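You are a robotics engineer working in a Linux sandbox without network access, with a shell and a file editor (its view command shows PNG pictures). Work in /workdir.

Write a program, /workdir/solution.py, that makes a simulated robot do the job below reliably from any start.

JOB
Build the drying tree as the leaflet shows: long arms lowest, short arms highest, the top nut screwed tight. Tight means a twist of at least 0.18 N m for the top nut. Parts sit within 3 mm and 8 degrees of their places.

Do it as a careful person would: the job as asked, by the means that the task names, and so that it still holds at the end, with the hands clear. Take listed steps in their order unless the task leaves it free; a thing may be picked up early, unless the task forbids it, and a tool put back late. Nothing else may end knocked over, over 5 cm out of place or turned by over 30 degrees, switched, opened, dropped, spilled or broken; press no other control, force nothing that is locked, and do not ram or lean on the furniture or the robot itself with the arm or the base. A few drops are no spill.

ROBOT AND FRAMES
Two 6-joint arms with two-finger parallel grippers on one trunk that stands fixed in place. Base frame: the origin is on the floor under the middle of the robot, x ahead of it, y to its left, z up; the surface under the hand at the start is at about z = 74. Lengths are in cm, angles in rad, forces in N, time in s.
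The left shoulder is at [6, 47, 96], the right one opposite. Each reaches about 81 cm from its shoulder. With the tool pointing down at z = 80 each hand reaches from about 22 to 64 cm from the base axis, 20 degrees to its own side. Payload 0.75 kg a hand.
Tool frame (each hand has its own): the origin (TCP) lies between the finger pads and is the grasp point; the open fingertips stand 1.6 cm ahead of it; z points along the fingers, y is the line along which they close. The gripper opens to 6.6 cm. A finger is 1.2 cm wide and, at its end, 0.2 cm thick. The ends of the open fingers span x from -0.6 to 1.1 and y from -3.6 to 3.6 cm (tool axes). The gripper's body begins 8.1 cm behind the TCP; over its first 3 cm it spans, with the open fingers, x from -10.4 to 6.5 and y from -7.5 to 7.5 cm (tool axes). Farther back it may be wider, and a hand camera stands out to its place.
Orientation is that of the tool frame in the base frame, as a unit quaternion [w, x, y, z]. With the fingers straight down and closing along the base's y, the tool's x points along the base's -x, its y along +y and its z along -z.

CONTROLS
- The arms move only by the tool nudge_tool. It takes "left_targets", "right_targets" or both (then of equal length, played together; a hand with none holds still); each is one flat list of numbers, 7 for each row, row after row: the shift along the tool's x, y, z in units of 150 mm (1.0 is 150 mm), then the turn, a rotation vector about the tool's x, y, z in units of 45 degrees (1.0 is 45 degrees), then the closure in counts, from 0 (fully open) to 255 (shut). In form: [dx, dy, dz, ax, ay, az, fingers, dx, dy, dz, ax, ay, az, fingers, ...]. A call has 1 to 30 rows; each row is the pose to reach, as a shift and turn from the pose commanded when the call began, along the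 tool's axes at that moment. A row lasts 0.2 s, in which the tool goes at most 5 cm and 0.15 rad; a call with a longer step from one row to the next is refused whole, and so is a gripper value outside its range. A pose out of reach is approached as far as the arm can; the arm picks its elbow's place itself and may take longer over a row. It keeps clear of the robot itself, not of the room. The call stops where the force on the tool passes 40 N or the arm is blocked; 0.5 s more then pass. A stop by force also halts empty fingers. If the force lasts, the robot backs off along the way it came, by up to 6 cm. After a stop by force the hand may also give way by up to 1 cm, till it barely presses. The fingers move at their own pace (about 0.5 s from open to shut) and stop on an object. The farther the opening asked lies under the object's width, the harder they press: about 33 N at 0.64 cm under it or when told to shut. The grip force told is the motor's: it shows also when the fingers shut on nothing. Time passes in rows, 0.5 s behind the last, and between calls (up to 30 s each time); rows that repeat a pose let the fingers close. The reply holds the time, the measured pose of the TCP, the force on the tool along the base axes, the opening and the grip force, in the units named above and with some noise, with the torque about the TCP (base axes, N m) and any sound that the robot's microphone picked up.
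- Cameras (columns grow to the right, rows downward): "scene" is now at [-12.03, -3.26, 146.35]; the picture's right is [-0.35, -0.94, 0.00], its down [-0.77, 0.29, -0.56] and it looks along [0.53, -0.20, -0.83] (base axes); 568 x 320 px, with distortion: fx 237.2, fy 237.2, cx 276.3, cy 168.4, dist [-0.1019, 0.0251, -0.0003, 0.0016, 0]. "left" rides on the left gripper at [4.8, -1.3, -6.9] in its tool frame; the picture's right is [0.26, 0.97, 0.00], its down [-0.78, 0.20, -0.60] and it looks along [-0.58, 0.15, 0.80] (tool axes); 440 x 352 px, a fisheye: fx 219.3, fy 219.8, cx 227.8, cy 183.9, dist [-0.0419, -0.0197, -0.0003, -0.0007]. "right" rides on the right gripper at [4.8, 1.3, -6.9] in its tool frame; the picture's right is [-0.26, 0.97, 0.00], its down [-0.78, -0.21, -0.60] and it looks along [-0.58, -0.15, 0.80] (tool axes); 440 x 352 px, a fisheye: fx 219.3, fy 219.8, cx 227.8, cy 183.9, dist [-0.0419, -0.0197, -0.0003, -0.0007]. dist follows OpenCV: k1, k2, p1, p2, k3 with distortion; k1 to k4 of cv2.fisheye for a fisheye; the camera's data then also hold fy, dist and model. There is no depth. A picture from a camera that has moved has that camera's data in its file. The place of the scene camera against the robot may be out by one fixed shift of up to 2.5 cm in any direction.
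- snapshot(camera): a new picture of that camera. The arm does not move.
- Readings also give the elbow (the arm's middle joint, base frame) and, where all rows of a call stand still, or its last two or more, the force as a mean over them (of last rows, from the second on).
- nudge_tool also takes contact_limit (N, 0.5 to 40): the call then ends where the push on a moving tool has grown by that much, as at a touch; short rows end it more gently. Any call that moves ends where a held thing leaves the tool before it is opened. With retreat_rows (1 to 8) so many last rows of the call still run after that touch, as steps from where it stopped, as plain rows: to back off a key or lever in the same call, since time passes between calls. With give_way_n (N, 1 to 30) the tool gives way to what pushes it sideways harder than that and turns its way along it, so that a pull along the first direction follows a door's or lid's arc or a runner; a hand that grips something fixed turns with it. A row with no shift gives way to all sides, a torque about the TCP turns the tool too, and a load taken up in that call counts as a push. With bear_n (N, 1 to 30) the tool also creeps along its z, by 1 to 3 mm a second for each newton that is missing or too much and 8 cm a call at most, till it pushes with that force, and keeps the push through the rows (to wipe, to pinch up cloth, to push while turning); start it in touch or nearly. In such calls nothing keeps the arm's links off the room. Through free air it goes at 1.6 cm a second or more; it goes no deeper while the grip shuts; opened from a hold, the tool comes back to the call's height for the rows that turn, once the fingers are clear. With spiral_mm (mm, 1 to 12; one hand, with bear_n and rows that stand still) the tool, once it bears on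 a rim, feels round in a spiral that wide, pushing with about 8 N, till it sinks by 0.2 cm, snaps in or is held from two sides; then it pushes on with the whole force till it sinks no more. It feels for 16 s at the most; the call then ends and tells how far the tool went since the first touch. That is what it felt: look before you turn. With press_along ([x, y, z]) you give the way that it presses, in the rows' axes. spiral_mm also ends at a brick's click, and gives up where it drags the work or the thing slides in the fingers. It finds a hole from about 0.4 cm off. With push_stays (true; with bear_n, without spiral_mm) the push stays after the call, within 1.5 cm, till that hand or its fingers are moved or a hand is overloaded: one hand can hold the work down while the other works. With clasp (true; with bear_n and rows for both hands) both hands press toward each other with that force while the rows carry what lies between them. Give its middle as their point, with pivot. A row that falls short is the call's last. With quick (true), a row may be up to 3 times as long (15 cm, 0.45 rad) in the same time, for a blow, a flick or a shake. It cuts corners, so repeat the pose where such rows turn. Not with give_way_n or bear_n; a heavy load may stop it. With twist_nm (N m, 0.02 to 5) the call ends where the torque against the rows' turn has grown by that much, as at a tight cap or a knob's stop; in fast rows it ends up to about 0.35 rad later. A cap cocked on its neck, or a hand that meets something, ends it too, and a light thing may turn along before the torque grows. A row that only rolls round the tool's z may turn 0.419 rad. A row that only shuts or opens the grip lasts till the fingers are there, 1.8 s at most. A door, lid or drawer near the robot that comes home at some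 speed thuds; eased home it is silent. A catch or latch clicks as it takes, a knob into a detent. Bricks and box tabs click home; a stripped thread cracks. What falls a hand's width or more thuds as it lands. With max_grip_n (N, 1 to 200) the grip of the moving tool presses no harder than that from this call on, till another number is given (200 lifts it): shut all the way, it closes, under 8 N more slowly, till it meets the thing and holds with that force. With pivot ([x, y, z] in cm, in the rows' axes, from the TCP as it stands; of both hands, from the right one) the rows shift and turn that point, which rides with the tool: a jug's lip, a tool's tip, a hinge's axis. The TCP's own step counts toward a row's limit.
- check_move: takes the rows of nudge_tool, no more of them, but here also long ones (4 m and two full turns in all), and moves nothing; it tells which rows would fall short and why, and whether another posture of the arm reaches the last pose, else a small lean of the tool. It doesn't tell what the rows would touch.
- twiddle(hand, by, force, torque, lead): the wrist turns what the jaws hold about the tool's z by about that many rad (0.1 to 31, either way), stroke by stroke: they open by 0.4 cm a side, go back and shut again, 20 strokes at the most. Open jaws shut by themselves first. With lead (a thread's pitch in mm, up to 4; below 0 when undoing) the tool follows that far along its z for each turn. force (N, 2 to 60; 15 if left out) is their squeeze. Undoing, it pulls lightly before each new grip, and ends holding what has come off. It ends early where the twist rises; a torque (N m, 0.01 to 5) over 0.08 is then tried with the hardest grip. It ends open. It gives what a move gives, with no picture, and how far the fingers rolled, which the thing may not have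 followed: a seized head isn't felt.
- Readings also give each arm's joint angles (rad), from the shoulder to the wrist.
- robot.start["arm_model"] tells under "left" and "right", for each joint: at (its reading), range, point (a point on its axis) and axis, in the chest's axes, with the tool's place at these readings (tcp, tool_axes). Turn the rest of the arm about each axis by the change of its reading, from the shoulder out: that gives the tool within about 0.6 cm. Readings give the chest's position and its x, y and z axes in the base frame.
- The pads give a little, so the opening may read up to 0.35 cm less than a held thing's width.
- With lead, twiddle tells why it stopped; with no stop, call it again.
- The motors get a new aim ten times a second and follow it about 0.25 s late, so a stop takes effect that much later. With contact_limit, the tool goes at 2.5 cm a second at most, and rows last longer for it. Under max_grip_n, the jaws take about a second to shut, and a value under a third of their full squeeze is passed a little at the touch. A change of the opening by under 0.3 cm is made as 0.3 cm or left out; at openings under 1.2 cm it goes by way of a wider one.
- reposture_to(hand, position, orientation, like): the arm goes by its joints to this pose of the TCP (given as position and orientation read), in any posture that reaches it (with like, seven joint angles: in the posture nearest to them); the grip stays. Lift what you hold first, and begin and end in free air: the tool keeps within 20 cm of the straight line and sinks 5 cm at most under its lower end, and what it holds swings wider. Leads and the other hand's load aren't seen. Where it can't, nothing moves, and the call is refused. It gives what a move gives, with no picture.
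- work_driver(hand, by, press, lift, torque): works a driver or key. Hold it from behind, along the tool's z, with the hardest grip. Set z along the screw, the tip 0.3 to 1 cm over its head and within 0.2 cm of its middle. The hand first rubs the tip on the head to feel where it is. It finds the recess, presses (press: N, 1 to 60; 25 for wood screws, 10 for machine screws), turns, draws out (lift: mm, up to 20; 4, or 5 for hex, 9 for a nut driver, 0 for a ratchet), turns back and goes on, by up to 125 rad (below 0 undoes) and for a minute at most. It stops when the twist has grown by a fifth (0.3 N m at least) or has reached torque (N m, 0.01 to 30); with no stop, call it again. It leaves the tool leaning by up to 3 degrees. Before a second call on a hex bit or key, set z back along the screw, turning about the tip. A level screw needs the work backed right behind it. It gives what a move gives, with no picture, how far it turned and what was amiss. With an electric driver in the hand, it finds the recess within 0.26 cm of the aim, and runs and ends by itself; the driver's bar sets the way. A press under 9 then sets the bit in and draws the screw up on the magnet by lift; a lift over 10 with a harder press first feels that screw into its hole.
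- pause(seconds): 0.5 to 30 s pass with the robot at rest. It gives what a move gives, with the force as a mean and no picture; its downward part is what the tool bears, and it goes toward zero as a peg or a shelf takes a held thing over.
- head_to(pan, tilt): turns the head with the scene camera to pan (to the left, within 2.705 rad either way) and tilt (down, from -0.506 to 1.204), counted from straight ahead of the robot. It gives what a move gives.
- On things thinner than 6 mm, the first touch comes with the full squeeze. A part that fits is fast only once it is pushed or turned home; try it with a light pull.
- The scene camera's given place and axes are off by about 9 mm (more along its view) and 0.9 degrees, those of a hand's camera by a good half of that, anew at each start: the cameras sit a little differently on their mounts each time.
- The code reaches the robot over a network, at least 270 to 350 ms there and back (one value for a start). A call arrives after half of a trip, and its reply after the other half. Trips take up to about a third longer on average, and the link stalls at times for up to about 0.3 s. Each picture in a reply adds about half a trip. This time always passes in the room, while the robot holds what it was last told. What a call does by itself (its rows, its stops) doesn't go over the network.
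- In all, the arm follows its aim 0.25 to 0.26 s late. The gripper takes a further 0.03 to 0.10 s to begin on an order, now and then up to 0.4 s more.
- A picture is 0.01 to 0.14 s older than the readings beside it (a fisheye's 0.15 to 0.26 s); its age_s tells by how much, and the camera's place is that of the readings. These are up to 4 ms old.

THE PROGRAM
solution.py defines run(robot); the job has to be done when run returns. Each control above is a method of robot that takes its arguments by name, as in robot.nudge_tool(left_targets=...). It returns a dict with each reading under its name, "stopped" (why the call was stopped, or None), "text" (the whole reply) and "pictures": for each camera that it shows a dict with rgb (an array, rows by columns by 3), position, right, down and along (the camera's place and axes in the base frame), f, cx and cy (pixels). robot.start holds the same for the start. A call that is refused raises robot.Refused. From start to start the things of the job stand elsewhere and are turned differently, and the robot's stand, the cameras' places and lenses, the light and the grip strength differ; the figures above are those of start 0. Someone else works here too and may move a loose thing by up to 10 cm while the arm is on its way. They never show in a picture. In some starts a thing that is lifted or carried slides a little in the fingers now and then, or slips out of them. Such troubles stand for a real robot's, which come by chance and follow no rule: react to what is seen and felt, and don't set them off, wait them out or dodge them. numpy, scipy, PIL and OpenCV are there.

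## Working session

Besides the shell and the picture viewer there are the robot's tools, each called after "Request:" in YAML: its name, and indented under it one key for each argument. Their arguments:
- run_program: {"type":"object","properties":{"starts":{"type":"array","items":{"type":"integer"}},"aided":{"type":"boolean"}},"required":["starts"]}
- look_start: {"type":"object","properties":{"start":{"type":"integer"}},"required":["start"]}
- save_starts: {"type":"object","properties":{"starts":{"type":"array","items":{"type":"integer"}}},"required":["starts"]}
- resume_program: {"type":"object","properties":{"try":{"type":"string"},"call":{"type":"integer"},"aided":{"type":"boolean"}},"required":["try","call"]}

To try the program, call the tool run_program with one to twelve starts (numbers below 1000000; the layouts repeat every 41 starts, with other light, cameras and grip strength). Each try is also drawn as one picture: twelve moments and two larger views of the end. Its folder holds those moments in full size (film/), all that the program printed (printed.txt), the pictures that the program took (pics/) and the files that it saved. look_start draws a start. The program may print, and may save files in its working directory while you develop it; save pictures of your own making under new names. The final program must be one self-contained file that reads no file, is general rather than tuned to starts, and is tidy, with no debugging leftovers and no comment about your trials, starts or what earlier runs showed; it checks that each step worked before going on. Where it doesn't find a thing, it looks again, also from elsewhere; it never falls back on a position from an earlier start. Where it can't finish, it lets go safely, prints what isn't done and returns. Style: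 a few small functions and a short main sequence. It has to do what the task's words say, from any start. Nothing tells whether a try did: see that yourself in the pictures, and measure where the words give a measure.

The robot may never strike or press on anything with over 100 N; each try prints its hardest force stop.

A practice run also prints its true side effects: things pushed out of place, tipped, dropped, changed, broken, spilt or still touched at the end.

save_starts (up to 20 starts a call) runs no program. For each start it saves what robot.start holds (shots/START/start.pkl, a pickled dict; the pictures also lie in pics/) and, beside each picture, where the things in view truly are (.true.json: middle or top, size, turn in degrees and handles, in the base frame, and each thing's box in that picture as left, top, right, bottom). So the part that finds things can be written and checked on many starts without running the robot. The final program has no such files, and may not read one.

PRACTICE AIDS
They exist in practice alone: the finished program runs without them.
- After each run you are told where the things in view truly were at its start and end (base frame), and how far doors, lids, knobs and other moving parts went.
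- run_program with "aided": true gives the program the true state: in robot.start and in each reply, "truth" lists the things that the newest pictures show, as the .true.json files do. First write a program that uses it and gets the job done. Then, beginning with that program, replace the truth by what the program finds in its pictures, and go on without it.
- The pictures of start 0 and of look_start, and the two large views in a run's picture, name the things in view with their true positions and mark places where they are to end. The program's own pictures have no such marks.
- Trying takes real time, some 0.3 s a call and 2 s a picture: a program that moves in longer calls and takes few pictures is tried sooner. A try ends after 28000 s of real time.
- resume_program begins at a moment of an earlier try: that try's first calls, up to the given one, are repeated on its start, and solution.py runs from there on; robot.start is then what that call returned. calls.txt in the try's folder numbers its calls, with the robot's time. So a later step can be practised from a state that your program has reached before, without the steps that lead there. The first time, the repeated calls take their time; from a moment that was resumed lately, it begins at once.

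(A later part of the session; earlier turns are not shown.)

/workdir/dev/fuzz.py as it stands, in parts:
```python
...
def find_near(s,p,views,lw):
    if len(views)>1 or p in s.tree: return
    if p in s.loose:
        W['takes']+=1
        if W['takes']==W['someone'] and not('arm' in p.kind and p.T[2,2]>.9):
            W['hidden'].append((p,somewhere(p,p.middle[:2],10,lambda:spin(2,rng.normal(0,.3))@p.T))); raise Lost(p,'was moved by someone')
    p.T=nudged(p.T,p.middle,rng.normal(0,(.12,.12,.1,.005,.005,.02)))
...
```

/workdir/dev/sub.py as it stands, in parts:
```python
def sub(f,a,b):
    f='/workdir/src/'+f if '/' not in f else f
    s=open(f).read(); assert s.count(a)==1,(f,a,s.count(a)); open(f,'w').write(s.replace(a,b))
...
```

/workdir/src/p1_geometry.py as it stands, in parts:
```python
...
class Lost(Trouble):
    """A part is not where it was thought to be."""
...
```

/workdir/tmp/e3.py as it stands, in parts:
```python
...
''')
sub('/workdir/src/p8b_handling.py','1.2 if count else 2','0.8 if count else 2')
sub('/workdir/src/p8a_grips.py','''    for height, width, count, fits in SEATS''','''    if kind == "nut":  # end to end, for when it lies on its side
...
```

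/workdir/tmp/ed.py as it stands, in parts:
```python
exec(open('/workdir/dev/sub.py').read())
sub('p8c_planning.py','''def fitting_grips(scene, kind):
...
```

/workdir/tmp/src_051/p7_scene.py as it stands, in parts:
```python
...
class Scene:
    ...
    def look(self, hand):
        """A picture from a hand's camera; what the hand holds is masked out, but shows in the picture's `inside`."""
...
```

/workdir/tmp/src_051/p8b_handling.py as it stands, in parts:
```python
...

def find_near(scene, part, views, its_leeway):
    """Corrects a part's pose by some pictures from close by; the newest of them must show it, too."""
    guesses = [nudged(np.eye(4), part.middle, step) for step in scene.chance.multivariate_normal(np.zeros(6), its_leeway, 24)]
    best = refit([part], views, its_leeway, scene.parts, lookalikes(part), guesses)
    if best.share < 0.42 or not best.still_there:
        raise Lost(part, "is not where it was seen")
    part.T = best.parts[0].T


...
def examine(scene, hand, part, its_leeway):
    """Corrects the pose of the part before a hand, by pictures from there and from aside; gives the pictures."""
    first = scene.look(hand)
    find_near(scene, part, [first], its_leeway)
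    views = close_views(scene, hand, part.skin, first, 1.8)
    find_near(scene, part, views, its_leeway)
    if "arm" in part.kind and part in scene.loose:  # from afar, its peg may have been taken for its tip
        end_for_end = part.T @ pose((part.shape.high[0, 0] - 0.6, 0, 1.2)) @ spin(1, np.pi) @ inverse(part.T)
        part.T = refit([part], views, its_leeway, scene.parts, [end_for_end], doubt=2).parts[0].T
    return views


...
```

```bash
cd /workdir && cat src/p3_vision.py
```

```text
# ------------------------------------------------------------------ pictures

FINGER_OUTLINE = np.array([[2.2, 3.5, -5.4], [1.517, 1.638, -1.65], [0.91, 0, 1.745],
                           [-0.091, -0.048, 1.582], [-2.033, 0.502, -3.65], [-3.2, 0.85, -7]])


def camera_pose(picture):
    u, _, v = np.linalg.svd(np.c_[picture["right"], picture["down"], picture["along"]])
    return pose(picture["position"], u @ v)


def pick_out(image, pixels):
    pixels = np.asarray(pixels, np.float32)
    flat = np.r_[pixels.reshape(-1, 2), np.zeros((-pixels[..., 0].size % 1024 + 1024, 2), np.float32)].reshape(-1, 1024, 2)
    values = cv2.remap(image, flat, None, cv2.INTER_LINEAR).reshape(-1, *image.shape[2:])
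    return values[:pixels[..., 0].size].reshape(pixels.shape[:-1] + image.shape[2:])


def ramp(value, start, end):
    return np.clip((value - start) / (end - start), 0, 1)


class View:
    """One picture of a hand's fisheye camera, with the pose that it was taken from."""

    def __init__(self, picture, hand, balls=()):
        self.hand, self.width, self.balls, self.jaw = hand, hand.width, balls, None
        self.read = joints_for(hand.side, camera_pose(picture) @ inverse(hand.stated_mount))
        self.rgb = cv2.GaussianBlur(picture["rgb"].astype(np.float32), (0, 0), 0.6)
        self.focus, self.centre = np.array([picture["f"], picture["fy"]]), np.array([picture["cx"], picture["cy"]])
        self.bend = np.array(picture["dist"], float)
        self.place()

    def place(self):
        self.T = tool_at(self.hand.side, self.read + self.hand.offset) @ self.hand.mount

    @property
    def eye(self):
        return self.T[:3, 3]

    def project(self, points, T=None):
        x, y, z = np.moveaxis(carry(inverse(self.T if T is None else T), points), -1, 0)
        off = np.hypot(x, y) + 1e-9
        angle = np.minimum(np.arctan2(off, z), 1.5)
        scale = angle * np.polyval(np.r_[self.bend[::-1], 1], angle * angle) / off
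        return np.stack([x * scale, y * scale], -1) * self.focus + self.centre

    def onto(self, pixels, height):
        """Where the rays through some pixels meet a level plane."""
        flat = cv2.fisheye.undistortPoints(((pixels - self.centre) / self.focus)[None], np.eye(3), self.bend)[0]
        rays = layer(1, flat) @ self.T[:3, :3].T
        return self.eye + rays * ((height - self.eye[2]) / np.minimum(rays[:, 2], -1e-3))[:, None]

    def fingers(self, steps=12):
        """The outlines of the two fingers in the tool's frame."""
        outline = np.vstack([np.linspace(a, b, steps) for a, b in zip(FINGER_OUTLINE, FINGER_OUTLINE[1:])])
        return [(outline + [0, self.width / 2, 0]) * [1, sign, 1] for sign in (1, -1)]

    @cached_property
    def clear(self):
        """1 where the picture shows the room, 0 where it shows the robot or nothing."""
        return self.past_fingers((1, -1))

    def past_fingers(self, sides):
        rows, columns = np.indices(self.rgb.shape[:2])
        clear = np.uint8(np.hypot(columns - self.centre[0], rows - self.centre[1]) < 0.97 * self.focus[0])
        for sign in sides:
            outline = np.r_[self.fingers()[sign < 0], np.linspace([-3.2, 6 * sign, -8], [2.2, 9 * sign, -6], 8)]
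            cv2.fillPoly(clear, [np.int32(self.project(outline, self.hand.mount).round())], 0)
        for *middle, radius in self.balls:
            size = self.focus[0] * (radius + 0.25) / max(length(middle - self.eye), radius)
            cv2.circle(clear, np.int32(self.project(middle)), int(size), 0, -1)
        return cv2.erode(clear, np.ones((5, 5)), borderValue=0).astype(np.float32)

    def sees(self, points):
        """Which points neither the robot nor a mask hides; a finger hides nothing on the camera's side of its pad."""
        pixels = self.project(points)
        between = abs(points[:, 1]) < self.width / 2 + 0.15
        return (pick_out(self.clear, pixels) > 0.99) | (self.jaw is not None and between & (pick_out(self.jaw, pixels) > 0.99))

    def without(self, parts):
        """The same picture with some parts masked out."""
        view = copy(self)
        view.clear = self.clear.copy()
        for part in parts:
            piece = part.shape.solid * 100 + (part.shape.points[:, 0] // 3 if "arm" in part.kind else 0)
            for k in np.unique(piece):
                outline = cv2.convexHull(np.int32(self.project(carry(part.T, part.shape.points[piece == k])).round()))
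                cv2.drawContours(view.clear, [outline], 0, 0, -1)
                cv2.drawContours(view.clear, [outline], 0, 0, 5)
        return view

    def riding(self):
        """The same picture, placed in the tool's frame; in the shade of the fingers, a part may have any colour."""
        view = self.without([])
        view.T, view.jaw = self.hand.mount, self.past_fingers([sign for sign in (1, -1) if sign * self.hand.mount[1, 3] > self.width / 2])
        view.colours = {name: np.maximum(share, self.colours["shade"]) for name, share in self.colours.items()}
        return view

    @cached_property
    def colours(self):
        """How well each pixel fits each colour, judged against the colour of the table."""
        red, green, blue = np.moveaxis(np.log((self.rgb + 8) / (self.hand.white + 8)), -1, 0)
        warm, leafy, light = (red - blue) / self.hand.vivid, (green - (red + blue) / 2) / self.hand.vivid, (red + green + blue) / 3
        maps = {"green": ramp(leafy - 0.12 * warm.clip(0), 0.08, 0.18),
                "wood": ramp(warm, 0.24, 0.42) * ramp(light, -1.6, -1.2) * ramp(leafy + 0.02 * ramp(light, -0.3, 0), 0, 0.04),
                "rack": ramp(warm, 0.16, 0.3) * ramp(light, -0.5, -0.8) * ramp(leafy, 0.02, -0.01)}
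        grey = 1 - np.maximum.reduce(list(maps.values()))
        maps.update(dark=grey * ramp(light, -0.3, -0.5), pale=grey * ramp(light, -0.9, -0.6), black=grey * ramp(light, -1.0, -1.2))
        maps["metal"] = np.maximum(maps["pale"], 0.8 * (1 - maps["wood"]) * (1 - maps["black"]))  # it mirrors what is near
        maps["shade"] = 0.8 * ramp(light, -0.9, -1.2)
        maps["foreign"] = np.maximum(ramp(warm, 0.05, 0.12), ramp(light, -0.35, -0.55)) * (1 - maps["green"])
        maps["mesh"] = ramp(cv2.GaussianBlur(abs(light - cv2.GaussianBlur(light, (0, 0), 2)).clip(0, 0.06), (0, 0), 3), 0.012, 0.025)
        return {name: np.uint8(255 * share) for name, share in maps.items()}

    def shows(self, colour, pixels):
        return pick_out(self.colours[colour], pixels) / 255


# ------------------------------------------------------------------ fitting parts to pictures

def outline_of(part, view, others=()):
    """The edge samples that the camera sees: place, outward normal, direction, whether it is a silhouette, and weight."""
    shape, eye = part.shape, carry(inverse(part.T), view.eye)
    sight = eye - shape.points
    front, next_front = (sight * shape.face).sum(1) > 0, (sight * shape.next_face).sum(1) > 0
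    seen = np.flatnonzero(np.where(shape.rounded, front != next_front, front | next_front))
    normal = unit(np.cross(sight[seen], shape.along[seen]))
    corner, silhouette = (shape.face + shape.next_face)[seen], (front != next_front)[seen]
    normal *= np.sign((normal * corner).sum(1))[:, None]
    points, turn = carry(part.T, shape.points[seen]), part.T[:3, :3].T
    hidden = Bulk([part]).hides(points, view.eye, -0.02)
    hidden[np.arange(len(seen)), shape.solid[seen]] = False
    keep = ~hidden.any(1) & view.sees(points)
    keep[keep] = ~Bulk([other for other in others if other is not part]).hides(points[keep], view.eye, 0.05).any(1)
    points += shape.eased[seen] * (np.where(silhouette[:, None], normal, unit(corner)) - corner) @ turn
    return points[keep], normal[keep] @ turn, shape.along[seen][keep] @ turn, silhouette[keep], shape.weight[seen][keep]


def edges_near(part, view, others, reach):
    """Looks for the part's edges within so many pixels: samples, normals, misses (cm), pixels per cm, trust and more."""
    points, normal, along, silhouette, weight = outline_of(part, view, others)
    pixels = view.project(points)
    outward = (view.project(points + 0.01 * normal) - pixels) / 0.01
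    steps = np.arange(-reach - 2, reach + 2.1, 0.5)
    line = pixels[:, None] + steps[:, None] * unit(outward)[:, None]
    onward = (view.project(points + 0.01 * along) - pixels) / 0.01
    profile = sum(pick_out(view.rgb, line + k * unit(onward)[:, None]) for k in (-1, 0, 1)) / 3
    slope = length(profile[:, 2:] - profile[:, :-2])
    before, peak, after = slope[:, 2:-4], slope[:, 3:-3], slope[:, 4:-2]
    own = view.shows("pale" if part.kind == "foot" else part.shape.colour, line)
    if part.kind == "foot":
        own = np.where((carry(inverse(part.T), points)[:, 2] > 1.1)[:, None], own, view.shows("dark", line))
    inside, outside = own[:, 1:-7], own[:, 7:-1] * silhouette[:, None]
    score = (np.sqrt(peak) * (peak >= before) * (peak >= after) * np.exp(-0.7 * (steps[4:-4] / reach) ** 2)
             * (0.1 + inside) * (1 - 0.5 * outside))
    best = np.arange(len(points)), score.argmax(1)
    found = steps[4:-4][best[1]] + 0.25 * (before - after)[best] / np.minimum((before - 2 * peak + after)[best], -1e-6)
    trust = ramp(peak[best], 3, 14) * inside[best] * (score[best] > 0)
    return points, normal, found / length(outward), length(outward), trust, silhouette, weight * ramp(length(onward), 0, 16)


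def leeway(shift, turn, axes=np.eye(3)):
    """How far a pose may be off along and about some axes, as a covariance in the base frame."""
    spread = np.kron(np.eye(2), axes) * np.r_[np.broadcast_to(shift, 3), np.broadcast_to(turn, 3)]
    return spread @ spread.T


def tied(parts, about, together, play=1.0):
    """The leeway of some parts that move about a point nearly as one."""
    levers = np.vstack([np.eye(6) - np.kron([[0, 1], [0, 0]], np.cross(np.eye(3), part.middle - about)) for part in parts])
    return levers @ together @ levers.T + block_diag(*[leeway(0.03 * play, 0.015 * play)] * len(parts))


def nudged(T, about, step):
    return pose(about + step[:3], step[3:]) @ pose(-about) @ T


def fit(parts, views, part_leeway, view_leeway, others=(), reaches=(6, 4, 2.5, 1.5, 1.5)):
    """Moves parts and views within their leeway till the edges agree; gives how the views were moved.

    A part may look a third of a pixel fatter or slimmer than it is, which must not be taken for its distance.
    """
    prior = np.linalg.inv(block_diag(*part_leeway, *(view_leeway or [leeway(1e-4, 1e-5)] * len(views))))
    moved = np.zeros(len(prior))
    for reach in reaches:
        terms = []
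        for (i, part), (j, view) in itertools.product(enumerate(parts), enumerate(views, len(parts))):
            points, normal, miss, scale, trust, silhouette, weight = edges_near(part, view, others, reach)
            rows = np.c_[normal, np.cross(points - part.middle, normal), -normal, -np.cross(points - view.eye, normal)]
            terms.append((np.r_[6 * i:6 * i + 6, 6 * j:6 * j + 6], rows * scale[:, None], miss * scale, trust * weight, silhouette))
        step = np.zeros(len(prior))
        for softness in (reach, reach / 2, reach / 3, reach / 4):
            matrix, pull = prior.copy(), -prior @ moved
            for index, rows, miss, trust, silhouette in terms:
                weight = trust / (1 + ((miss - rows @ step[index]) / softness) ** 2)
                weighted = rows.T * weight - np.outer(rows.T @ (weight * silhouette), weight * silhouette) / (weight @ silhouette + 9)
                matrix[np.ix_(index, index)] += weighted @ rows
                pull[index] += weighted @ miss
            step = np.linalg.solve(matrix, pull)
        moved += step
        for thing, about, its_step in zip([*parts, *views], [p.middle for p in parts] + [v.eye for v in views],
                                          step.reshape(-1, 6)):
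            thing.T = nudged(thing.T, about, its_step)
    return moved[6 * len(parts):]


def support(part, views, others=()):
    """How many of the part's edge samples the pictures bear out, how many they should show, and the weighed balance of the two."""
    total = np.zeros(3)
    for view in views:
        _, _, miss, scale, trust, _, weight = edges_near(part, view, others, 2)
        off = abs(miss * scale)
        total += trust @ ramp(off, 1.4, 0.7), len(trust), weight @ (trust * ramp(off, 1.9, 0.9) - 0.35)
    return total


VIEW_LEEWAY = leeway(0.15, 0.005)  # what the joints' offsets leave unexplained of a camera's pose
CLOSE_LEEWAY = leeway(0.02, 0.002)  # the same between pictures that are taken a few cm apart


class Trial:
    """Some parts as they are fitted from guessed poses, and how well the pictures then bear them out."""

    def __init__(self, parts, poses, views, its_leeway, others, reach, view_leeway=CLOSE_LEEWAY):
        self.parts, taken_from = [Part(part.kind, T) for part, T in zip(parts, poses)], [view.T for view in views]
        others = [other for other in others if other not in parts] + self.parts
        fit(self.parts, views, [its_leeway], [view_leeway] * len(views), others, [r for r in (12, 9, 6, 4, 2.5, 1.5, 1.5) if r <= reach])
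        good, seen, merits = np.transpose([support(part, views, others) for part in self.parts])
        self.merit, self.share, self.shares = merits.sum() / len(views), good.sum() / max(seen.sum(), 40), good / seen.clip(40)
        good, seen, _ = support(self.parts[0], views[-1:], others)
        self.still_there = good > 0.28 * seen - 5
        for view, T in zip(views, taken_from):
            view.T = T


def refit(parts, views, its_leeway, others=(), lookalikes=(), guesses=(), doubt=3, **options):
    """The best fit of some parts: from where they are, from moves that hardly change their looks and, at need, from others."""
    def tried(move, reach, its_doubt):
        trial = Trial(parts, [move @ part.T for part in parts], views, its_leeway, others, reach, **options)
        trial.merit -= its_doubt
        return trial

    trials = [tried(np.eye(4), 4, 0), tried(np.eye(4), 12, 1), *(tried(move, 9, doubt) for move in lookalikes)]
    share = max(trial.share for trial in trials)
    if share < 0.65:
        trials += [trial for move in guesses if (trial := tried(move, 9, 2 * doubt)).share > share + 0.12]
    return max(trials, key=lambda trial: trial.merit)
```

```bash
cd /workdir && cp -r src tmp/src_051b && python3 - <<'E'
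exec(open('dev/sub.py').read())
sub('p8b_handling.py','''def find_near(scene, part, views, its_leeway):
    """Corrects a part's pose by some pictures from close by; the newest of them must show it, too."""''','''def find_near(scene, part, views, its_leeway, least=0.42):
    """Corrects a part's pose by some pictures from close by and tells how well they bear it out; the newest must show it, too."""''')
sub('p8b_handling.py','''    if best.share < 0.42 or not best.still_there:
        raise Lost(part, "is not where it was seen")
    part.T = best.parts[0].T
''','''    if best.share < least or not best.still_there:
        raise Lost(part, "is not where it was seen")
    part.T = best.parts[0].T
    return best.share
''')
sub('p8b_handling.py','''    first = scene.look(hand)
    find_near(scene, part, [first], its_leeway)
''','''    first, expected = scene.look(hand), part.T
    if find_near(scene, part, [first], its_leeway, 0.25) < 0.5:  # one poor picture is not to be trusted
        part.T = expected
''')
E
cat dev/fuzz.sh; cat dev/fsum.sh; cat dev/build.sh; cat dev/fuzz.py
```

```text
#!/bin/bash
# fuzz.sh FIRST LAST [JOBS]
cd /workdir; export OMP_NUM_THREADS=1 OPENBLAS_NUM_THREADS=1; mkdir -p tmp/fuzz
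seq $1 $2 | xargs -P${3:-2} -I{} sh -c 'nice -n 19 timeout 1200 python3 dev/fuzz.py {} > tmp/fuzz/{}.txt 2>&1'
#!/bin/bash
cd /workdir/tmp/fuzz; F=$(for k in $(seq $1 $2); do [ -f $k.txt ] && echo $k.txt; done)
echo "done $(grep -l DONE $F | wc -l) of $(echo $F | wc -w)"; for f in $(grep -L DONE $F); do echo "$f $(tail -1 $f | cut -c1-150)"; done
grep -h TROUBLE $F | grep -v "Dropped\|someone" | sed -E 's/^\[[^]]*\] TROUBLE //; s/(left|right) //' | sort | uniq -c | sort -rn | cut -c1-170 | head -20; grep -E '^   (\?\?|!!)' $F | cut -c1-200 | head -${3:-10}
#!/bin/bash
# dev/build.sh            -> final solution ; dev/build.sh dev/x.py -> src + dev logger + scripts (their run() wins)
cd /workdir
if [ -z "$1" ]; then cat src/p*.py > solution.py; else cat src/p*.py dev/logbot.py "$@" > solution.py; fi
python3 -m py_compile solution.py && wc -l solution.py
"""fuzz.py SEED: a dry run with noise, drops and moved things"""
import sys; SEED=int(sys.argv[1]); sys.argv=sys.argv[:1]
exec(open('/workdir/dev/dry.py').read())
RUNS={int(r[9:])%41:r for r in sorted(os.listdir('/workdir/runs')) if r[:3] in('038','040','046','048','049')}
RUN=RUNS[SEED%41]; rng=np.random.default_rng(SEED); sc=scene_of(RUN); sc.chance=np.random.default_rng(SEED+1); print('=====',RUN)
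other=scene_of(RUNS[rng.integers(41)])
if SEED%2:
    for h,o in zip(sc.hands,other.hands): h.offset=o.offset
RUN=f'fuzz{SEED}'
for p in sc.parts: p.T=nudged(p.T,p.middle,rng.normal(0,(.1,.1,.08,0,0,.01)))
W=dict(someone=rng.integers(1,9) if rng.random()<.7 else rng.integers(1,35),drop=None,hidden=[],tree=np.zeros(6),takes=0)
def somewhere(part,base,far,how):
    sp=Space(sc,sc.hands[0],[part],NOTHING); sp.bulk=Bulk([p for p in sc.parts if p is not part])
    for k in range(3000):
        d=rng.normal(0,1,2); d*=(far*rng.uniform(.2,1)+k*.004)/length(d); new=Part(part.kind,how()); new.T=pose((*(base+d-new.middle[:2]),0))@new.T
        if sp.gaps(layer(0,new.skin),table=False).min()>.3 and new.skin[:,0].min()>22 and abs(new.skin[:,1]).max()<66 and min(length(new.middle[:2]-h.shoulder[:2]) for h in sc.hands)<max(62,min(length(base-h.shoulder[:2]) for h in sc.hands)): return new.T
    return part.T
def find_near(s,p,views,lw):
    if len(views)>1 or p in s.tree: return
    if p in s.loose:
        W['takes']+=1
        if W['takes']==W['someone'] and not('arm' in p.kind and p.T[2,2]>.9):
            W['hidden'].append((p,somewhere(p,p.middle[:2],10,lambda:spin(2,rng.normal(0,.3))@p.T))); raise Lost(p,'was moved by someone')
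    p.T=nudged(p.T,p.middle,rng.normal(0,(.12,.12,.1,.005,.005,.02)))
def check_hold(s,h,views):
    if len(views)==1 and getattr(h,'noisy',None) is not h.hold:
        h.hold=h.noisy=nudged(h.grip.hold,PAD,rng.normal(0,(.12,0,.1,0,.025,0))*(3 if rng.random()<.06 else 1)); h.held.T=h.tool@h.hold
def measure_stem(s,h,base,place,views):
    new=rng.normal(0,(.12,.12,.08,.008,.008,.015))
    for p in s.tree[::-1]: p.T=nudged(p.T,s.tree[0].T[:3,3],new-W['tree'])
    W['tree']=new
def _taken(o,s,h,p,g):
    if p.kind!='foot' and rng.random()<.05: W['drop']=[h,p,rng.integers(1,4),p.middle[:2]]; W['was']=p.T
traced('take_from_table',None,_taken)
_nudge=Fake.nudge_tool
def nudge(s,**k):
    side=next(h for h in('left','right') if h+'_targets' in k); h=sc.hands[side=='right']
    if W['drop'] and W['drop'][0] is h:
        W['drop'][2]-=1
        if W['drop'][2]==0:
            _,p,_,at=W['drop']; W['drop']=None; s.floor[side]=0; R=rests(p.kind)[:1] if p.kind in('hub','dish') else rests(p.kind); R=R[rng.integers(len(R))]
            if 'arm' in p.kind and W['was'][2,2]>.9 and rng.random()<.7: W['hidden'].append((p,nudged(W['was'],np.r_[at,76],rng.normal(0,(.7,.4,0,0,0,.06)))@pose((0,0,.6))@spin(0,np.pi/2*rng.integers(4))@pose((0,0,-.6))))
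            else: W['hidden'].append((p,somewhere(p,at,10 if p.kind.endswith(('post','nut')) else 3 if 'arm' not in p.kind else 14 if W['was'][2,2]>.9 else 4,lambda:spin(2,rng.uniform(-3.2,3.2))@R)))
    T=tool_at(side,h.read+h.lead); Q=np.array([h.read]+[joints_for(side,T@unscrew(r[:6]*np.repeat([15,np.pi/4],3))) for r in np.reshape(k[side+'_targets'],(-1,7))])
    if abs(np.diff(Q,axis=0)).max()>.35 or (Q>[3.05,1.235,3.1,3.05,2.2,3.05]).any() or (Q<[-3.05,-1.8,.25,-3.05,.1,-3.05]).any(): print('   ?? joints',Q[0],Q[-1],abs(np.diff(Q,axis=0)).max(),[f.name for f in traceback.extract_stack()[-6:-1]])
    r=_nudge(s,**k); q=joints_for(side,s.T[side])
    if abs(q-h.read).max()>.01:
        s.T[side]=tool_at(side,q+rng.normal(0,.002,6)); s.r[side+'_position']=s.T[side][:3,3]; s.r[side+'_orientation']=np.roll(Rot.from_matrix(s.T[side][:3,:3]).as_quat(),1)
    return dict(s.r)
Fake.nudge_tool=nudge
def look_again(s,place=None):
    if place is not None and len(spots:=WHOLE_TABLE[length(WHOLE_TABLE[:,:2]-place[:2])<15]): look_round(s,spots,5)
    else: look_round(s,WHOLE_TABLE,3)
    for p,T in W['hidden']:
        if p in s.parts: s.parts.remove(p)
        s.parts.append(Part(p.kind,T)); _say(s,f'  found {_name(s.parts[-1])}')
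    W['hidden']=[]; return []
find_parts=lambda *a,**k:None
_stroke2=stroke; N=[0]
def stroke(h): _stroke2(h); N[0]+=1; return N[0]<4
def tighten(h): return True
def reach_nut(o,s,h,nut,m): nut.T=nut.T@pose((0,0,-.3))
traced('reach_round',None,reach_nut)
def _dump(s,h):
    if os.environ.get('DUMP') and h.held.kind==os.environ['DUMP']: pickle.dump((state_of(sc),[(p.kind,p.T) for p in sc.planned]),open(f'/workdir/tmp/fuzz/{SEED}_{sc.robot.n}.pkl','wb'))
traced('best_spot',_dump)
try:
    for h in sc.hands: park(sc,h)
    while not sc.tight: build(sc)
    withdraw(sc); _say(sc,'DONE')
except Exception as e: traceback.print_exc(limit=-4,file=sys.stdout); pickle.dump(state_of(sc),open(f'/workdir/tmp/fuzz/{SEED}.pkl','wb')); _say(sc,f'FAILED at {len(sc.tree)+1}: {type(e).__name__} {e}')
```

```bash
cd /workdir && cat src/p7_scene.py src/p8a_grips.py
```

```text
# ------------------------------------------------------------------ keeping clear of things

PLATE_EDGE, PLATE_TOP = 19.0, 83.5  # the plate that carries the arms
SIDE = 90.0  # the hands stay within this to the left and right, clear of the wall and the next table
NOTHING = np.zeros((0, 4))
BLANKET = (TABLE + 13, np.zeros(SPOTS.shape[:2]))  # covers parts whose place is not known
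HIGH = TABLE + 18  # the tool passes over every loose part at this height
BASES = np.array(beads([6], (-47, 47), (86, 93), 10.5))


class Scene:
    """The hands and all that is known of the table: the parts, and other things as (top, distance map)."""

    def __init__(self, robot):
        self.robot = robot
        self.hands = [Hand(robot, "left"), Hand(robot, "right")]
        self.hands[0].fellow, self.hands[1].fellow = self.hands[::-1]
        self.parts, self.tree, self.tight = [], [], False
        self.planned = []  # the finished tree; while the foot is not at its site, also the way there
        self.tries = Counter()
        self.lean = 0  # how far askew the jaws may come to a part
        self.things = [(TABLE + 30, (66 - SPOTS[..., 0]).clip(0))]
        self.chance = np.random.default_rng(0)

    @property
    def loose(self):
        """The parts that lie about."""
        return [part for part in self.parts if part not in self.tree + [hand.held for hand in self.hands]]

    @property
    def free(self):
        """The map of the spots that are neither in a thing nor next to a tall one."""
        return np.all([distance > 0.05 * (top - TABLE) for top, distance in self.things], axis=0)

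    @property
    def holder(self):
        return next((hand for hand in self.hands if hand.held), None)

    def nearest_hand(self, part):
        return min(self.hands, key=lambda hand: length(hand.shoulder - part.middle))

    def imagined(self, parts=(), without=(), things=()):
        """The scene as it would be with some more parts and things, and without some parts."""
        scene = copy(self)
        scene.parts, scene.things = [part for part in self.parts if part not in without] + [*parts], self.things + [*things]
        return scene

    def bolder(self):
        """The scene with its racks a little smaller, as a tapering finger eases itself in beside them, and with more lean allowed."""
        scene, (top, distance) = self.imagined(), self.things[0]
        scene.things[0] = top, CELL * ndimage.distance_transform_edt(ndimage.binary_dilation(distance > 0))
        scene.lean += 0.08
        return scene

    def look(self, hand):
        """A picture from a hand's camera; what the hand holds is masked out, but shows in the picture's `inside`."""
        view = View(self.robot.snapshot(camera=hand.side)["pictures"][hand.side], hand, hand.fellow.balls())
        if hand.held:
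            view, inside = view.without([hand.held]), view.riding()
            view.inside = inside
        return view


class Space:
    """Where one arm may go while the other stands still, or is as given; at first as the hand is now."""

    def __init__(self, scene, hand, ignore=(), other=None):
        self.scene, self.hand = scene, hand
        self.bulk = Bulk([part for part in scene.parts if part is not hand.held and part not in ignore])
        self.other = hand.fellow.balls() if other is None else other
        self.width, self.load = hand.width, carry(hand.hold, hand.held.shape.skin) if hand.held else NOTHING[:, :3]

    def fitted(self, width, load=NOTHING[:, :3]):
        """The same space for a hand with its jaws at some width and some points between them."""
        space = copy(self)
        space.width, space.load = min(width, OPEN), load
        return space

    def gaps(self, balls, table=True):
        points, cell = balls[:, :3], cell_of(balls)
        x, y, z = points.T
        gaps = [z - TABLE * table, SIDE - abs(y), np.maximum(x - PLATE_EDGE, z - PLATE_TOP), self.bulk.distance(points)]
        gaps += [np.hypot(distance[cell], (z - top).clip(0)) for top, distance in self.scene.things]
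        if len(self.other):
            gaps.append((cdist(points, self.other[:, :3]) - self.other[:, 3]).min(1))
        return np.minimum.reduce(gaps) - balls[:, 3]

    def clearance(self, q):
        """How near the arm, or its load, comes to anything; far below zero if the posture is out of reach."""
        if self.hand.room(q) < -0.03:
            return -9.0
        balls = self.hand.balls(q, self.width)
        load = layer(0.1, carry(tool_at(self.hand.side, q), self.load))
        outer, own = np.r_[balls[:-14], load], np.r_[balls[-9:], BASES]
        itself = (cdist(outer[:, :3], own[:, :3]) - own[:, 3] - outer[:, 3:]).min()
        return min(self.gaps(np.r_[balls[:-3], load]).min(), itself)

    def advance(self, start, end, margin):
        """How far the straight way from one posture to another keeps the margin, as a share of it."""
        far, safe, done = abs(end - start) @ [70, 70, 50, 28, 38, 20] + 1e-9, 0.0, 0.0
        while safe < far:
            spare = self.clearance(start + (end - start) * done / far) - margin
            if spare < 0:
                break
            safe, done = done, min(done + max(1.5 * spare, 0.8), far)
        return safe / far

    def route(self, goal, margin):
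        """Postures that lead to the goal, a long way high up; the margin is given up only where there is no other way."""
        long = length(gap(self.hand.tool, tool_at(self.hand.side, goal))[:2]) > 13
        first, last = (self.way_out(q, margin, long) for q in (self.hand.read.clip(JOINT_LOW, JOINT_HIGH) + self.hand.offset, goal))
        if self.clearance(first[-1]) < 0.1:
            first = self.least_bad_way_out(first[-1])
        for share in (1, 0.7, 0.4):
            its_margin = min(share * margin, *(self.clearance(end[-1]) - 0.05 for end in (first, last)))
            if its_margin > 0 and (middle := self.search(first[-1], last[-1], its_margin)):
                return first[1:] + self.shortened(middle, its_margin) + last[-2::-1]
        raise NoWay(f"no free way for the {self.hand.side} hand")

    def way_out(self, q, margin, climb):
        """From a posture that is low or near something, a straight move to one that is not."""
        tight, T = self.clearance(q), tool_at(self.hand.side, q)
        ways = (UP, unit(UP - T[:3, 2]), -T[:3, 2], *np.eye(3)[:2], *-np.eye(3)[:2])
        steps = [way * (HIGH - T[2, 3]) / way[2] for way in ways if climb and way[2] > 0.5 and T[2, 3] < HIGH - 2]
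        for step in steps + [far * way for far in (2, 4, 7) for way in ways if tight < margin + 0.6 * climb]:
            end = joints_for(self.hand.side, pose(step) @ T)
            if self.clearance(end) > margin * (1 + 0.3 * climb) and self.advance(q, end, min(tight, 1) - 0.15) == 1:
                return [q, end]
        return [q]

    def least_bad_way_out(self, q):
        """From a posture that seems to touch something, the straight move that frees it best."""
        T = tool_at(self.hand.side, q)
        ends = [self.hand.toward(pose(far * unit(UP - lean * T[:3, 2] + aside)) @ T)
                for far in (4, 8) for lean in (0, 3) for aside in (0, *np.eye(3)[:2], *-np.eye(3)[:2])]
        ends += [end + self.scene.chance.normal(0, (0.03, 0.06, 0.06, 0.1, 0.1, 0.2)) for end in ends * 4]
        return [q, max(map(self.hand.reachable, ends),
                       key=lambda end: sum(min(self.clearance(between), 0.5) for between in np.linspace(q, end, 9)))]

    def search(self, start, goal, margin):
        """A free way between two postures: straight, over things, or by two trees of random steps that grow together."""
        def grow(tree, aim):
            path = min(tree, key=lambda path: length(path[-1] - aim))
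            share = self.advance(path[-1], aim, margin)
            if share == 1 or share * length(aim - path[-1]) > 0.08:
                tree.append(path + [aim if share == 1 else path[-1] + 0.8 * share * (aim - path[-1])])
                return tree[-1][-1]

        for lift in np.outer((0, 0.1, 0.2, 0.35, 0.5), np.eye(6)[1]):
            path = [start, start - lift, goal - lift, goal]
            if all(self.advance(a, b, margin) == 1 for a, b in zip(path, path[1:])):
                return path
        chance, side, trees, new = self.scene.chance, self.hand.side, [[[start]], [[goal]]], goal
        for turn in range(500):
            tree = trees[turn % 2]
            if new is not None and grow(tree, new) is new:
                return trees[0][-1] + trees[1][-1][-2::-1]
            place = chance.uniform((20, -65, 90), (55, 10, 125)) * MIRROR[side].diagonal()[:3]
            aims = (joints_for(side, looking(place, chance.uniform(-3, 3), *chance.normal(0, 0.6, 2))),
                    tree[chance.integers(len(tree))][-1] + chance.normal(0, (0.3, 0.3, 0.3, 0.6, 0.5, 0.8)))
            new = grow(tree, aims[chance.integers(2)])

    def shortened(self, path, margin):
        for skip in range(len(path) - 1, 1, -1):
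            for k in range(len(path) - skip):
                if self.advance(path[k], path[k + skip], margin) == 1:
                    return self.shortened(path[:k + 1] + path[k + skip:], margin)
        return path[1:]


def travel(scene, hand, goal, margin=2.0):
    for posture in Space(scene, hand).route(goal, margin):
        hand.follow([posture])


def park(scene, hand):
    """Takes a hand out to its own side."""
    mirror = MIRROR[hand.side]
    for height in (100, 108):
        q = joints_for(hand.side, mirror @ looking((32, -60, height), -0.4) @ mirror)
        if abs(q - hand.q).max() < 0.1:
            return
        if Space(scene, hand).clearance(q) > 2:
            return travel(scene, hand, q)


# ------------------------------------------------------------------ choosing where to look from

GAZE = spin(1, 0.3)  # turns the tool so that the picture's free middle points along z


def insight(view, T, spots, bulk):
    """What a picture from the camera pose T tells of each spot: a 3 x 3 information matrix."""
    sight = spots - T[:3, 3]
    seen = pick_out(view.clear, view.project(spots, T)) * ~bulk.hides(spots, T[:3, 3], 0).any(1)
    way = unit(sight)
    return (seen * np.minimum(1, (22 / length(sight)) ** 2))[:, None, None] * (np.eye(3) - way[:, None] * way[..., None])


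def facing(scene, hand, spots, distances, rises=(0.7, 1.5)):
    """Random tool poses from which the camera looks at one of the spots."""
    chance = scene.chance
    for _ in range(6000):
        gaze = looking(spots[chance.integers(len(spots))], chance.uniform(-np.pi, np.pi), np.pi / 2 - chance.uniform(*rises))
        yield gaze @ pose((0, 0, -chance.uniform(*distances))) @ spin(2, chance.normal(0, 0.5)) @ GAZE @ pose(-hand.mount[:3, 3])


def viewpoints(scene, hand, spots, count, poses, known, margin, apart):
    """Those postures for some tool poses from which the camera adds most to what known pictures tell of the spots."""
    space, choices = Space(scene, hand), []
    blank = known[0] if hand.held and known else hand.blank
    for T in poses:
        q = joints_for(hand.side, T)
        eye = T @ hand.mount
        if hand.room(q) > 0.08 and eye[0, 3] > PLATE_EDGE and space.clearance(q) > margin:
            sight = insight(blank, eye, spots, space.bulk)
            way = unit(spots - eye[:3, 3])
            along = np.einsum("sk,bk->sb", way, space.other[:, :3] - eye[:3, 3]).clip(0, length(spots - eye[:3, 3])[:, None])
            blocked = (length(eye[:3, 3] + along[..., None] * way[:, None] - space.other[:, :3]) < space.other[:, 3] + 0.5).any(1)
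            choices.append((q, sight * ~blocked[:, None, None], eye[:3, 3]))
            if len(choices) >= 120 + 30 * count:
                break
    told, chosen = sum((insight(view, view.T, spots, space.bulk) for view in known), 0.15 * np.eye(3)), []
    while choices and len(chosen) < count:
        q, sight, eye = max(choices, key=lambda choice: np.log(np.linalg.det(told + choice[1])).mean())
        told, chosen = told + sight, chosen + [q]
        choices = [choice for choice in choices if length(choice[2] - eye) > apart]
    return chosen


def look_over(scene, hand, spots, count, poses=None, known=(), margin=3.0, apart=10.0):
    """Pictures of some spots from several sides."""
    poses = poses or facing(scene, hand, spots, (24, 32))
    postures, views = viewpoints(scene, hand, spots, count, poses, known, margin, apart), []
    while postures:
        with suppress(NoWay):
            travel(scene, hand, postures.pop(np.argmin([abs(q - hand.q).max() for q in postures])), 0.7 * margin)
            views.append(scene.look(hand))
    return views


def look_round(scene, spots, count, known=()):
    """Pictures of some spots on the table, from high up; each hand takes its own side and the middle."""
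    views = []
    for hand in scene.hands:
        hand.jaws(OPEN)
        park(scene, hand)
    for hand in scene.hands:
        own = spots[carry(MIRROR[hand.side], spots)[:, 1] < 20]
        if len(own) > 0.2 * len(spots):
            views += look_over(scene.imagined(things=[BLANKET]), hand, own, count, known=[*known, *views])
            park(scene, hand)
    return views


# ------------------------------------------------------------------ keeping track of the parts

WHOLE_TABLE = layer(TABLE + 1.5, np.mgrid[22:76:4, -74:75:4].reshape(2, -1).T)


def survey(scene):
    """Calibrates the hands and finds all parts and obstacles; what is unclear is looked at again."""
    hands, parts, views = scene.hands, scene.parts, look_round(scene, WHOLE_TABLE, 13)
    for hand in hands:
        own = [view for view in views if view.hand is hand]
        hand.white, hand.vivid = palette(own)
        hand.mount = true_mount(own)
    rough = rough_offsets(hands, views)
    for doubt in (0.5, 0.2):
        find_parts(views, parts, groups=("foot", "dish", "hub"))
        calibrate(hands, parts + [part for part in rough if part.kind in missing(parts)], views, doubt)
    for _ in range(3):
        parts[:] = [part for part in parts if "arm" not in part.kind]
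        spots = unexplained(views, parts)
        views += look_round(scene, np.r_[spots[spots[:, 0] < 68], WHOLE_TABLE[::3]], 6, views)
        calibrate(hands, parts, views, 0.2)
        scene.things = obstacles(views, parts)
        find_parts(views, parts, scene.free)
        if not missing(parts):
            break
    calibrate(hands, parts, views, 0.2)
    scene.things = obstacles(views, parts)


def find_tree(scene, views):
    """Corrects the pose of the tree, which may have been pushed."""
    tree, about = scene.tree, scene.tree[0].T[:3, 3]
    guesses = [nudged(np.eye(4), about, np.r_[found.T[:2, 3] - about[:2], 0, turn * UP])
               for found in round_parts(upright([tree[:2][-1].kind], views, scene.loose, scene.free), views, scene.loose)[:1]
               for turn in np.arange(-4, 4) * np.pi / 16]
    best = refit(tree, best_views(about, views, 5), tied(tree, about, leeway((1, 1, 0.2), (0.01, 0.01, 0.2))), scene.parts,
                 guesses=guesses, view_leeway=VIEW_LEEWAY)
    for part, found in zip(tree, best.parts if best.share > 0.4 else ()):
        part.T = found.T


def look_again(scene, place=None):
    """Looks round a place, then all over the table; forgets the parts that have gone, finds the missing ones, gives the pictures."""
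    near, pictures = [] if place is None else [(WHOLE_TABLE[length(WHOLE_TABLE[:, :2] - place[:2]) < 15], 5)], []
    for spots, count in [*near, (WHOLE_TABLE, 13)]:
        views = look_round(scene, spots, count) if len(spots) else []
        pictures += views
        shown = [part for part in scene.loose if views and cdist(spots, [part.middle]).min() < 10]
        if shown:
            calibrate(scene.hands, shown, views, 0.02, scene.tree)
        if scene.tree and len(best_views(scene.tree[0].middle, views, 3)) == 3:
            find_tree(scene, views)
        for part in shown:
            good, seen, _ = support(part, best_views(part.middle, views, 6), scene.parts)
            if good < 0.4 * seen - 10:
                scene.parts.remove(part)
        find_parts(views, scene.parts, scene.free, stances=(upright, toppled))
        if views and not missing(scene.parts):
            break
    return pictures


# ------------------------------------------------------------------ ways to hold a part

SPARE = 1.6  # how much wider than a part the jaws open to take it

# For each round part: height of the pads, width there, directions, and whether it is fitted by this seat.
SEATS = {"foot": [(2.2, 2.6, 16, True)], "dish": [(1.3, 3.6, 16, True)], "hub": [(1.15, 5.9, 8, True)],
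         "post": [(9.5, 1.2, 4, True), (2.0, 2.6, 24, False), (6.0, 2.6, 24, False)],
         "top post": [(8.95, 1.2, 4, True), (2.0, 2.6, 24, False), (6.0, 2.6, 24, False)],
         "nut": [(2.55, 3.3, 16, False), (0.9, 2.3, 16, False)]}


class Grip:
    """A part's pose in the tool's frame, its width there, and whether it can be fitted, or stood upright, when held so."""

    def __init__(self, hold, width, fits):
        balls = gripper_balls(width + SPARE)
        self.hold, self.width, self.fits = hold, width, fits
        self.tool = inverse(hold)  # where the jaws close, in the part's frame
        self.stands = (carry(self.tool, balls[:, :3])[:, 2] - balls[:, 3]).min() > 0.1

    @cache
    def leaning(self, lean):
        """The grip taken with the tool leaning sideways, which reaches farther; the jaws then roll the part square."""
        grip = copy(self)
        grip.tool = self.tool @ pose(PAD - abs(lean) * UP) @ spin(0, lean) @ pose(-PAD)
        return grip if lean else self


def seats(kind):
    """Where the pads may lie: a frame along whose y they close, the width, the tool's tilts, and if it is for fitting."""
    slight, every = np.arange(-4, 5) * 0.2, np.arange(-15, 17) * np.pi / 16
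    if "arm" in kind:
        long = SHAPES[kind].high[0, 0]
        yield pose((0.5, 0, 0.85)), 1.2, slight, True
        for along, roll, flip in itertools.product((3, 5.5, long - 6.5, long - 3.2), range(4), (0, np.pi)):
            yield pose((along, 0, 0.6)) @ spin(0, roll * np.pi / 2) @ pose((0, 0, 0.25), (0, 0, flip)), 1.2, slight, False
    for height, width, count, fits in SEATS.get(kind, ()):
        for frame in (pose((0, 0, height), (0, 0, 2 * np.pi * k / count)) for k in range(count)):
            for tilt in every:  # a post's body is taken with the very tips, which keeps them off the table
                yield frame @ pose((0.3 * np.sign(tilt) * ("post" in kind and not fits), 0, 0)), width, [tilt], fits
            if kind == "hub":  # by its near end, for a longer reach
                yield frame @ pose((-0.9, 0, 0.1)), width, [-0.6, -0.66, -0.72, -0.8, -0.95], False
            if kind == "nut" and width > 3:  # to be screwed on, it must be held from straight above
                yield frame, width, [0], True


@cache
def grips(kind):
    found = []
    for frame, width, tilts, fits in seats(kind):
        gripper = gripper_balls(width)
        gripper = np.r_[gripper, gripper * [1, -1, 1, 1]][np.tile(gripper[:, 2] < 0, 2)]
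        for tilt in tilts:
            hold = inverse(frame @ DOWN @ spin(1, tilt) @ pose(-PAD))
            if (Bulk([Part(kind, hold)]).distance(gripper[:, :3]) - gripper[:, 3]).min() > -0.15:
                found.append(Grip(hold, width, fits and abs(tilt) < 0.81))
    return found


def backed(T, far):
    """A tool pose drawn back along its fingers."""
    return T @ pose((0, 0, -far))


def strain(space, poses, margins, room=0.0):
    """How awkward it is to be at some tool poses in turn: leaning, near a joint's limit or near things."""
    total = 0.0
    for T, margin in zip(poses, margins):
        q = joints_for(space.hand.side, T)
        if space.hand.room(q) < room or (spare := space.clearance(q) - margin) < 0:
            return np.inf
        total += 2 * max(0.25 - space.hand.room(q), 0) + 0.15 * max(1 - spare, 0)
    return total + 2 * (1 + poses[0][2, 2])


def pickings(scene, part):
    """The ways to pick a part up, easiest first: (strain, hand, grip)."""
    ways, lying = [], part.surfaced
    for hand in scene.hands:
        space = Space(scene, hand, [part], NOTHING)
        for grip in (grip.leaning(lean) for grip in grips(part.kind) for lean in {-scene.lean, 0, scene.lean}):
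            T = lying @ grip.tool
            if T[2, 2] < -0.5:
                poses = T, backed(T, 4.5), raised(T, 3)
                ways.append((strain(space.fitted(grip.width + SPARE), poses, (0.03, 0.7, 0.3)), hand, grip))
    return sorted((way for way in ways if way[0] < np.inf), key=lambda way: way[0])


def placing(space, grip, hold, goals, mouth, slack):
    """The strain of fitting a part that is held so, and the index of the goal at which it is least."""
    tools, margins = [goal @ inverse(hold) for goal in goals], np.array([0.05, 0.3, 0.8]) - slack
    ways = [(T, backed(T, 3 - 4 * slack), raised(T, mouth + 1.5 - 2 * slack)) for T in tools]
    return min((strain(space.fitted(grip.width + 1), way, margins, 0.08 - slack / 7), k) for k, way in enumerate(ways))


def room_between(hand, hold, width, taken):
    """How far a hand's gripper is from the other's, when that takes the same part with a grip."""
    own = gripper_balls(width + 1) @ MIRROR[hand.side]
    its = gripper_balls(min(taken.width + SPARE, OPEN)) @ MIRROR[hand.side] * [1, -1, 1, 1]
    return (cdist(carry(inverse(hold), own[:, :3]), carry(taken.tool, its[:, :3])) - own[:, 3:] - its[:, 3]).min()


def meetings(scene, giver, wanted):
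    """Handovers to some grips of the other hand, over the table's middle: (strain, the giver's posture, grip). Low ones are easier."""
    taker, part, chance = giver.fellow, giver.held, scene.chance
    giving, leaving, taking = Space(scene, giver, other=NOTHING), Space(scene, giver), Space(scene, taker, [part])
    for _ in range(20000):
        place, grip = chance.uniform((30, -32, 82), (58, 32, 124)), wanted[chance.integers(len(wanted))]
        T = looking(place, chance.uniform(-np.pi, np.pi), *chance.normal(0, 0.55, 2)) @ pose(-carry(grip.hold, part.shape.middle))
        G = T @ grip.hold @ inverse(giver.hold)
        if taker.room(its := joints_for(taker.side, T)) > 0.12 and giver.room(q := joints_for(giver.side, G)) > 0.12 and giving.clearance(q) > 3:
            taking.other, leaving.other = giver.balls(q), taker.balls(its, grip.width)
            total = strain(taking.fitted(grip.width + SPARE), (T, backed(T, 4.5)), (0.6, 1.0))
            if total < np.inf and leaving.fitted(giver.width + SPARE).clearance(joints_for(giver.side, backed(G, 4))) > 1:
                yield total + 0.04 * place[2] - 0.03 * min(giving.clearance(q), 8), q, grip
```

```bash
cd /workdir && grep -n "find_near" dev/*.py; cat dev/trace.py; cat dev/job.py
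```

```text
dev/dry.py:25:find_near=lambda *a:None; check_hold=lambda *a:True; fit=lambda *a:None; support=lambda *a:(100,100,50); mark=lambda *a:None
dev/fuzz.py:18:def find_near(s,p,views,lw):
dev/job.py:12:traced('find_near', lambda s, p, v, l: _keep(T=p.T), lambda o, s, p, v, l: _say(s, f'      near {p.kind} {_d(KEPT["T"], p.T)} {_sh()}'))


# ---- dev only: step trace
OUT = sys.stdout
def _tilt(T): return round(float(np.degrees(np.arccos(np.clip(-T[2, 2], -1, 1)))))
def _name(p): return f'{p.kind}@{p.middle[0]:.0f},{p.middle[1]:.0f},{p.middle[2]:.0f}' + ('' if p.T[2, 2] > .95 else f'(up {p.T[2, 2]:.1f})')
def _say(scene, text):
    r = scene.robot; print(f'[{r.n}|{getattr(r, "clock", 0):.0f}s|{time.process_time():.0f}c] {text}', flush=True, file=OUT)
def traced(name, before=None, after=None):
    fn = globals()[name]
    def wrapper(*a, **k):
        if before: before(*a, **k)
        out = fn(*a, **k)
        if after: after(out, *a, **k)
        return out
    globals()[name] = wrapper
traced('take', lambda s, h, p, g, l: _say(s, f'  take {_name(p)} {h.side} tilt {_tilt(p.T @ inverse(g.hold))} w{g.width} {"fit" if g.fits else "-"} at {carry(inverse(g.hold), PAD).round(1)}'))
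traced('set_down', lambda s, h: setattr(s, 'putting', h.held), lambda o, s, h: _say(s, f'  put {_name(s.putting)}'))
traced('hand_over', None, lambda o, s, h, w: _say(s, f'  handover {o}'))
traced('choose_site', None, lambda o, s, f: _say(s, f'  site {screw(o)[[0, 1, 5]]} from {screw(f.T)[[0, 1, 5]]}'))
traced('drag', None, lambda o, s, f, g: _say(s, f'  dragged to {screw(f.T)[[0, 1, 5]]} goal {screw(g)[[0, 1, 5]]}'))
traced('recover', lambda s, t: _say(s, f'TROUBLE {type(t).__name__}: {t}  <{" ".join(f.name for f in traceback.extract_tb(t.__traceback__) if f.name != "wrapper")}>'))
traced('line_up', None, lambda o, s, h, b, pl, m: _say(s, f'  lined up {h.side} tilt {_tilt(h.tool)} room {h.room(h.q):.2f}'))
traced('add_part', lambda s, k: (mark(s), _say(s, f'{len(s.tree) + 1} {k}')))
traced('screw_down', lambda s: (mark(s), _say(s, '22 screw')))
traced('place_foot', lambda s: (mark(s), _say(s, '1 foot')))


# ---- dev only: the whole job with a trace file
OUT = open('trace.txt', 'w')
COUNT = Counter()
def _d(A, B):
    g = screw(inverse(A) @ B); return f'{g[:3].round(2)} {np.degrees(g[3:]).round(1)}'
def _keep(**k): KEPT.update(k)
KEPT = {}
traced('refit', None, lambda o, *a, **k: _keep(share=o.share, views=len(a[1])))
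def _sh(): return f'share {KEPT["share"]:.2f}/{KEPT["views"]}'
traced('find_near', lambda s, p, v, l: _keep(T=p.T), lambda o, s, p, v, l: _say(s, f'      near {p.kind} {_d(KEPT["T"], p.T)} {_sh()}'))
def _after_hold(o, s, h, v):
    g = gap(KEPT['hold'], h.hold); big = length(carry(inverse(KEPT['hold']), PAD) - carry(inverse(h.hold), PAD)) > .35 or length(g[3:]) > .08
    _say(s, f'      hold {"SLID " * bool(big)}{_sh()} pad {(carry(inverse(h.hold), PAD) - carry(inverse(KEPT["hold"]), PAD)).round(2)} turn {np.degrees(g[3:]).round(1)} w {h.width}')
traced('check_hold', lambda s, h, v: _keep(hold=h.hold), _after_hold)
traced('take', None, lambda o, s, h, p, g, l: _say(s, f'    taken pad off {(carry(inverse(h.hold), PAD) - carry(inverse(g.hold), PAD)).round(2)} turn {np.degrees(gap(g.hold, h.hold)[3:]).round(1)} w {h.width}'))
traced('line_up', lambda s, h, b, pl, m: _keep(base=b.T, stem=''), lambda o, s, h, b, pl, m: _say(s, f'    base moved {_d(KEPT["base"], b.T)} tilt {np.degrees(b.T[:2, 2]).round(1)} {KEPT["stem"]}'))
traced('measure_stem', None, lambda o, *a: _keep(stem=_sh()))
def _at(h): return ','.join(f'{100 * v:.0f}' for v in screw(inverse(KEPT['mouth']) @ h.held.T)[:3])
traced('peck', None, lambda o, h, aim: (COUNT.update(['pecks']), KEPT['dips'].append(_at(h))))
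traced('sinks', None, lambda o, h, m, l: KEPT['dips'].append('>' + _at(h)))
traced('thread', lambda h, m: _keep(pecks=COUNT['pecks'], mouth=m, dips=[]), lambda o, h, m: _say(h.robot.scene, f'    thread {o} pecks {COUNT["pecks"] - KEPT["pecks"]} {" ".join(KEPT["dips"])}'))
traced('slide', None, lambda o, h, g, *a: a or _say(h.robot.scene, f'    slid {_d(g, h.tool @ h.hold)} F {h.force}'))
traced('height_left', None, lambda o, s, p, b, pl, v: _say(s, f'    height left {o[0]:.2f} share {o[1]:.2f} views {len(v)}'))
traced('tighten', None, lambda o, h: _say(h.robot.scene, f'    tighten {o} twist {h.twist:.2f} w {h.width}'))
traced('stroke', lambda h: _keep(r=h.rolled, P=h.tool @ pose(PAD)), lambda o, h: _say(h.robot.scene, f'    stroke {o} {KEPT["r"]:.2f}>{h.rolled:.2f} w {h.width} moved {gap(KEPT["P"], h.tool @ pose(PAD))[:3]} room {h.room(h.q):.2f} {(h.reply["stopped"] or "")[30:80]}'))
traced('find_on_tree', None, lambda o, s, k: _say(s, f'  on tree? {len(s.tree)}'))
traced('recover', lambda s, t: (COUNT.update(['troubles']), mark(s)))
traced('look_again', None, lambda o, s, *a: _say(s, f'  looked again, missing {dict(missing(s.parts))}'))
traced('build', None, lambda o, s: s.robot.save())
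traced('find_tree', lambda s, v: _keep(T=s.tree[0].T), lambda o, s, v: _say(s, f'  tree moved {_d(KEPT["T"], s.tree[0].T)} {_sh()}'))
LAST, PATIENCE = 22, 6
class Enough(Exception): pass
_recover = recover
def recover(s, t):
    if COUNT['troubles'] >= PATIENCE: _say(s, f'GIVING UP at {t}'); raise Enough(f'too many troubles, the last: {t}')
    _recover(s, t)
def job(scene):
    try:
        if not scene.parts: survey(scene); _say(scene, f'surveyed, missing {dict(missing(scene.parts))}')
        while len(scene.tree) < LAST and not scene.tight: build(scene)
    except Enough as t: return print(t)
    except Trouble as t: _say(scene, f'FAILED {t}'); print('FAILED', t)
    finally: print(len(scene.tree), 'parts, tight', scene.tight, dict(COUNT))
    withdraw(scene)
def run(robot): guarded(Scene(LogRobot(robot)), job)
```

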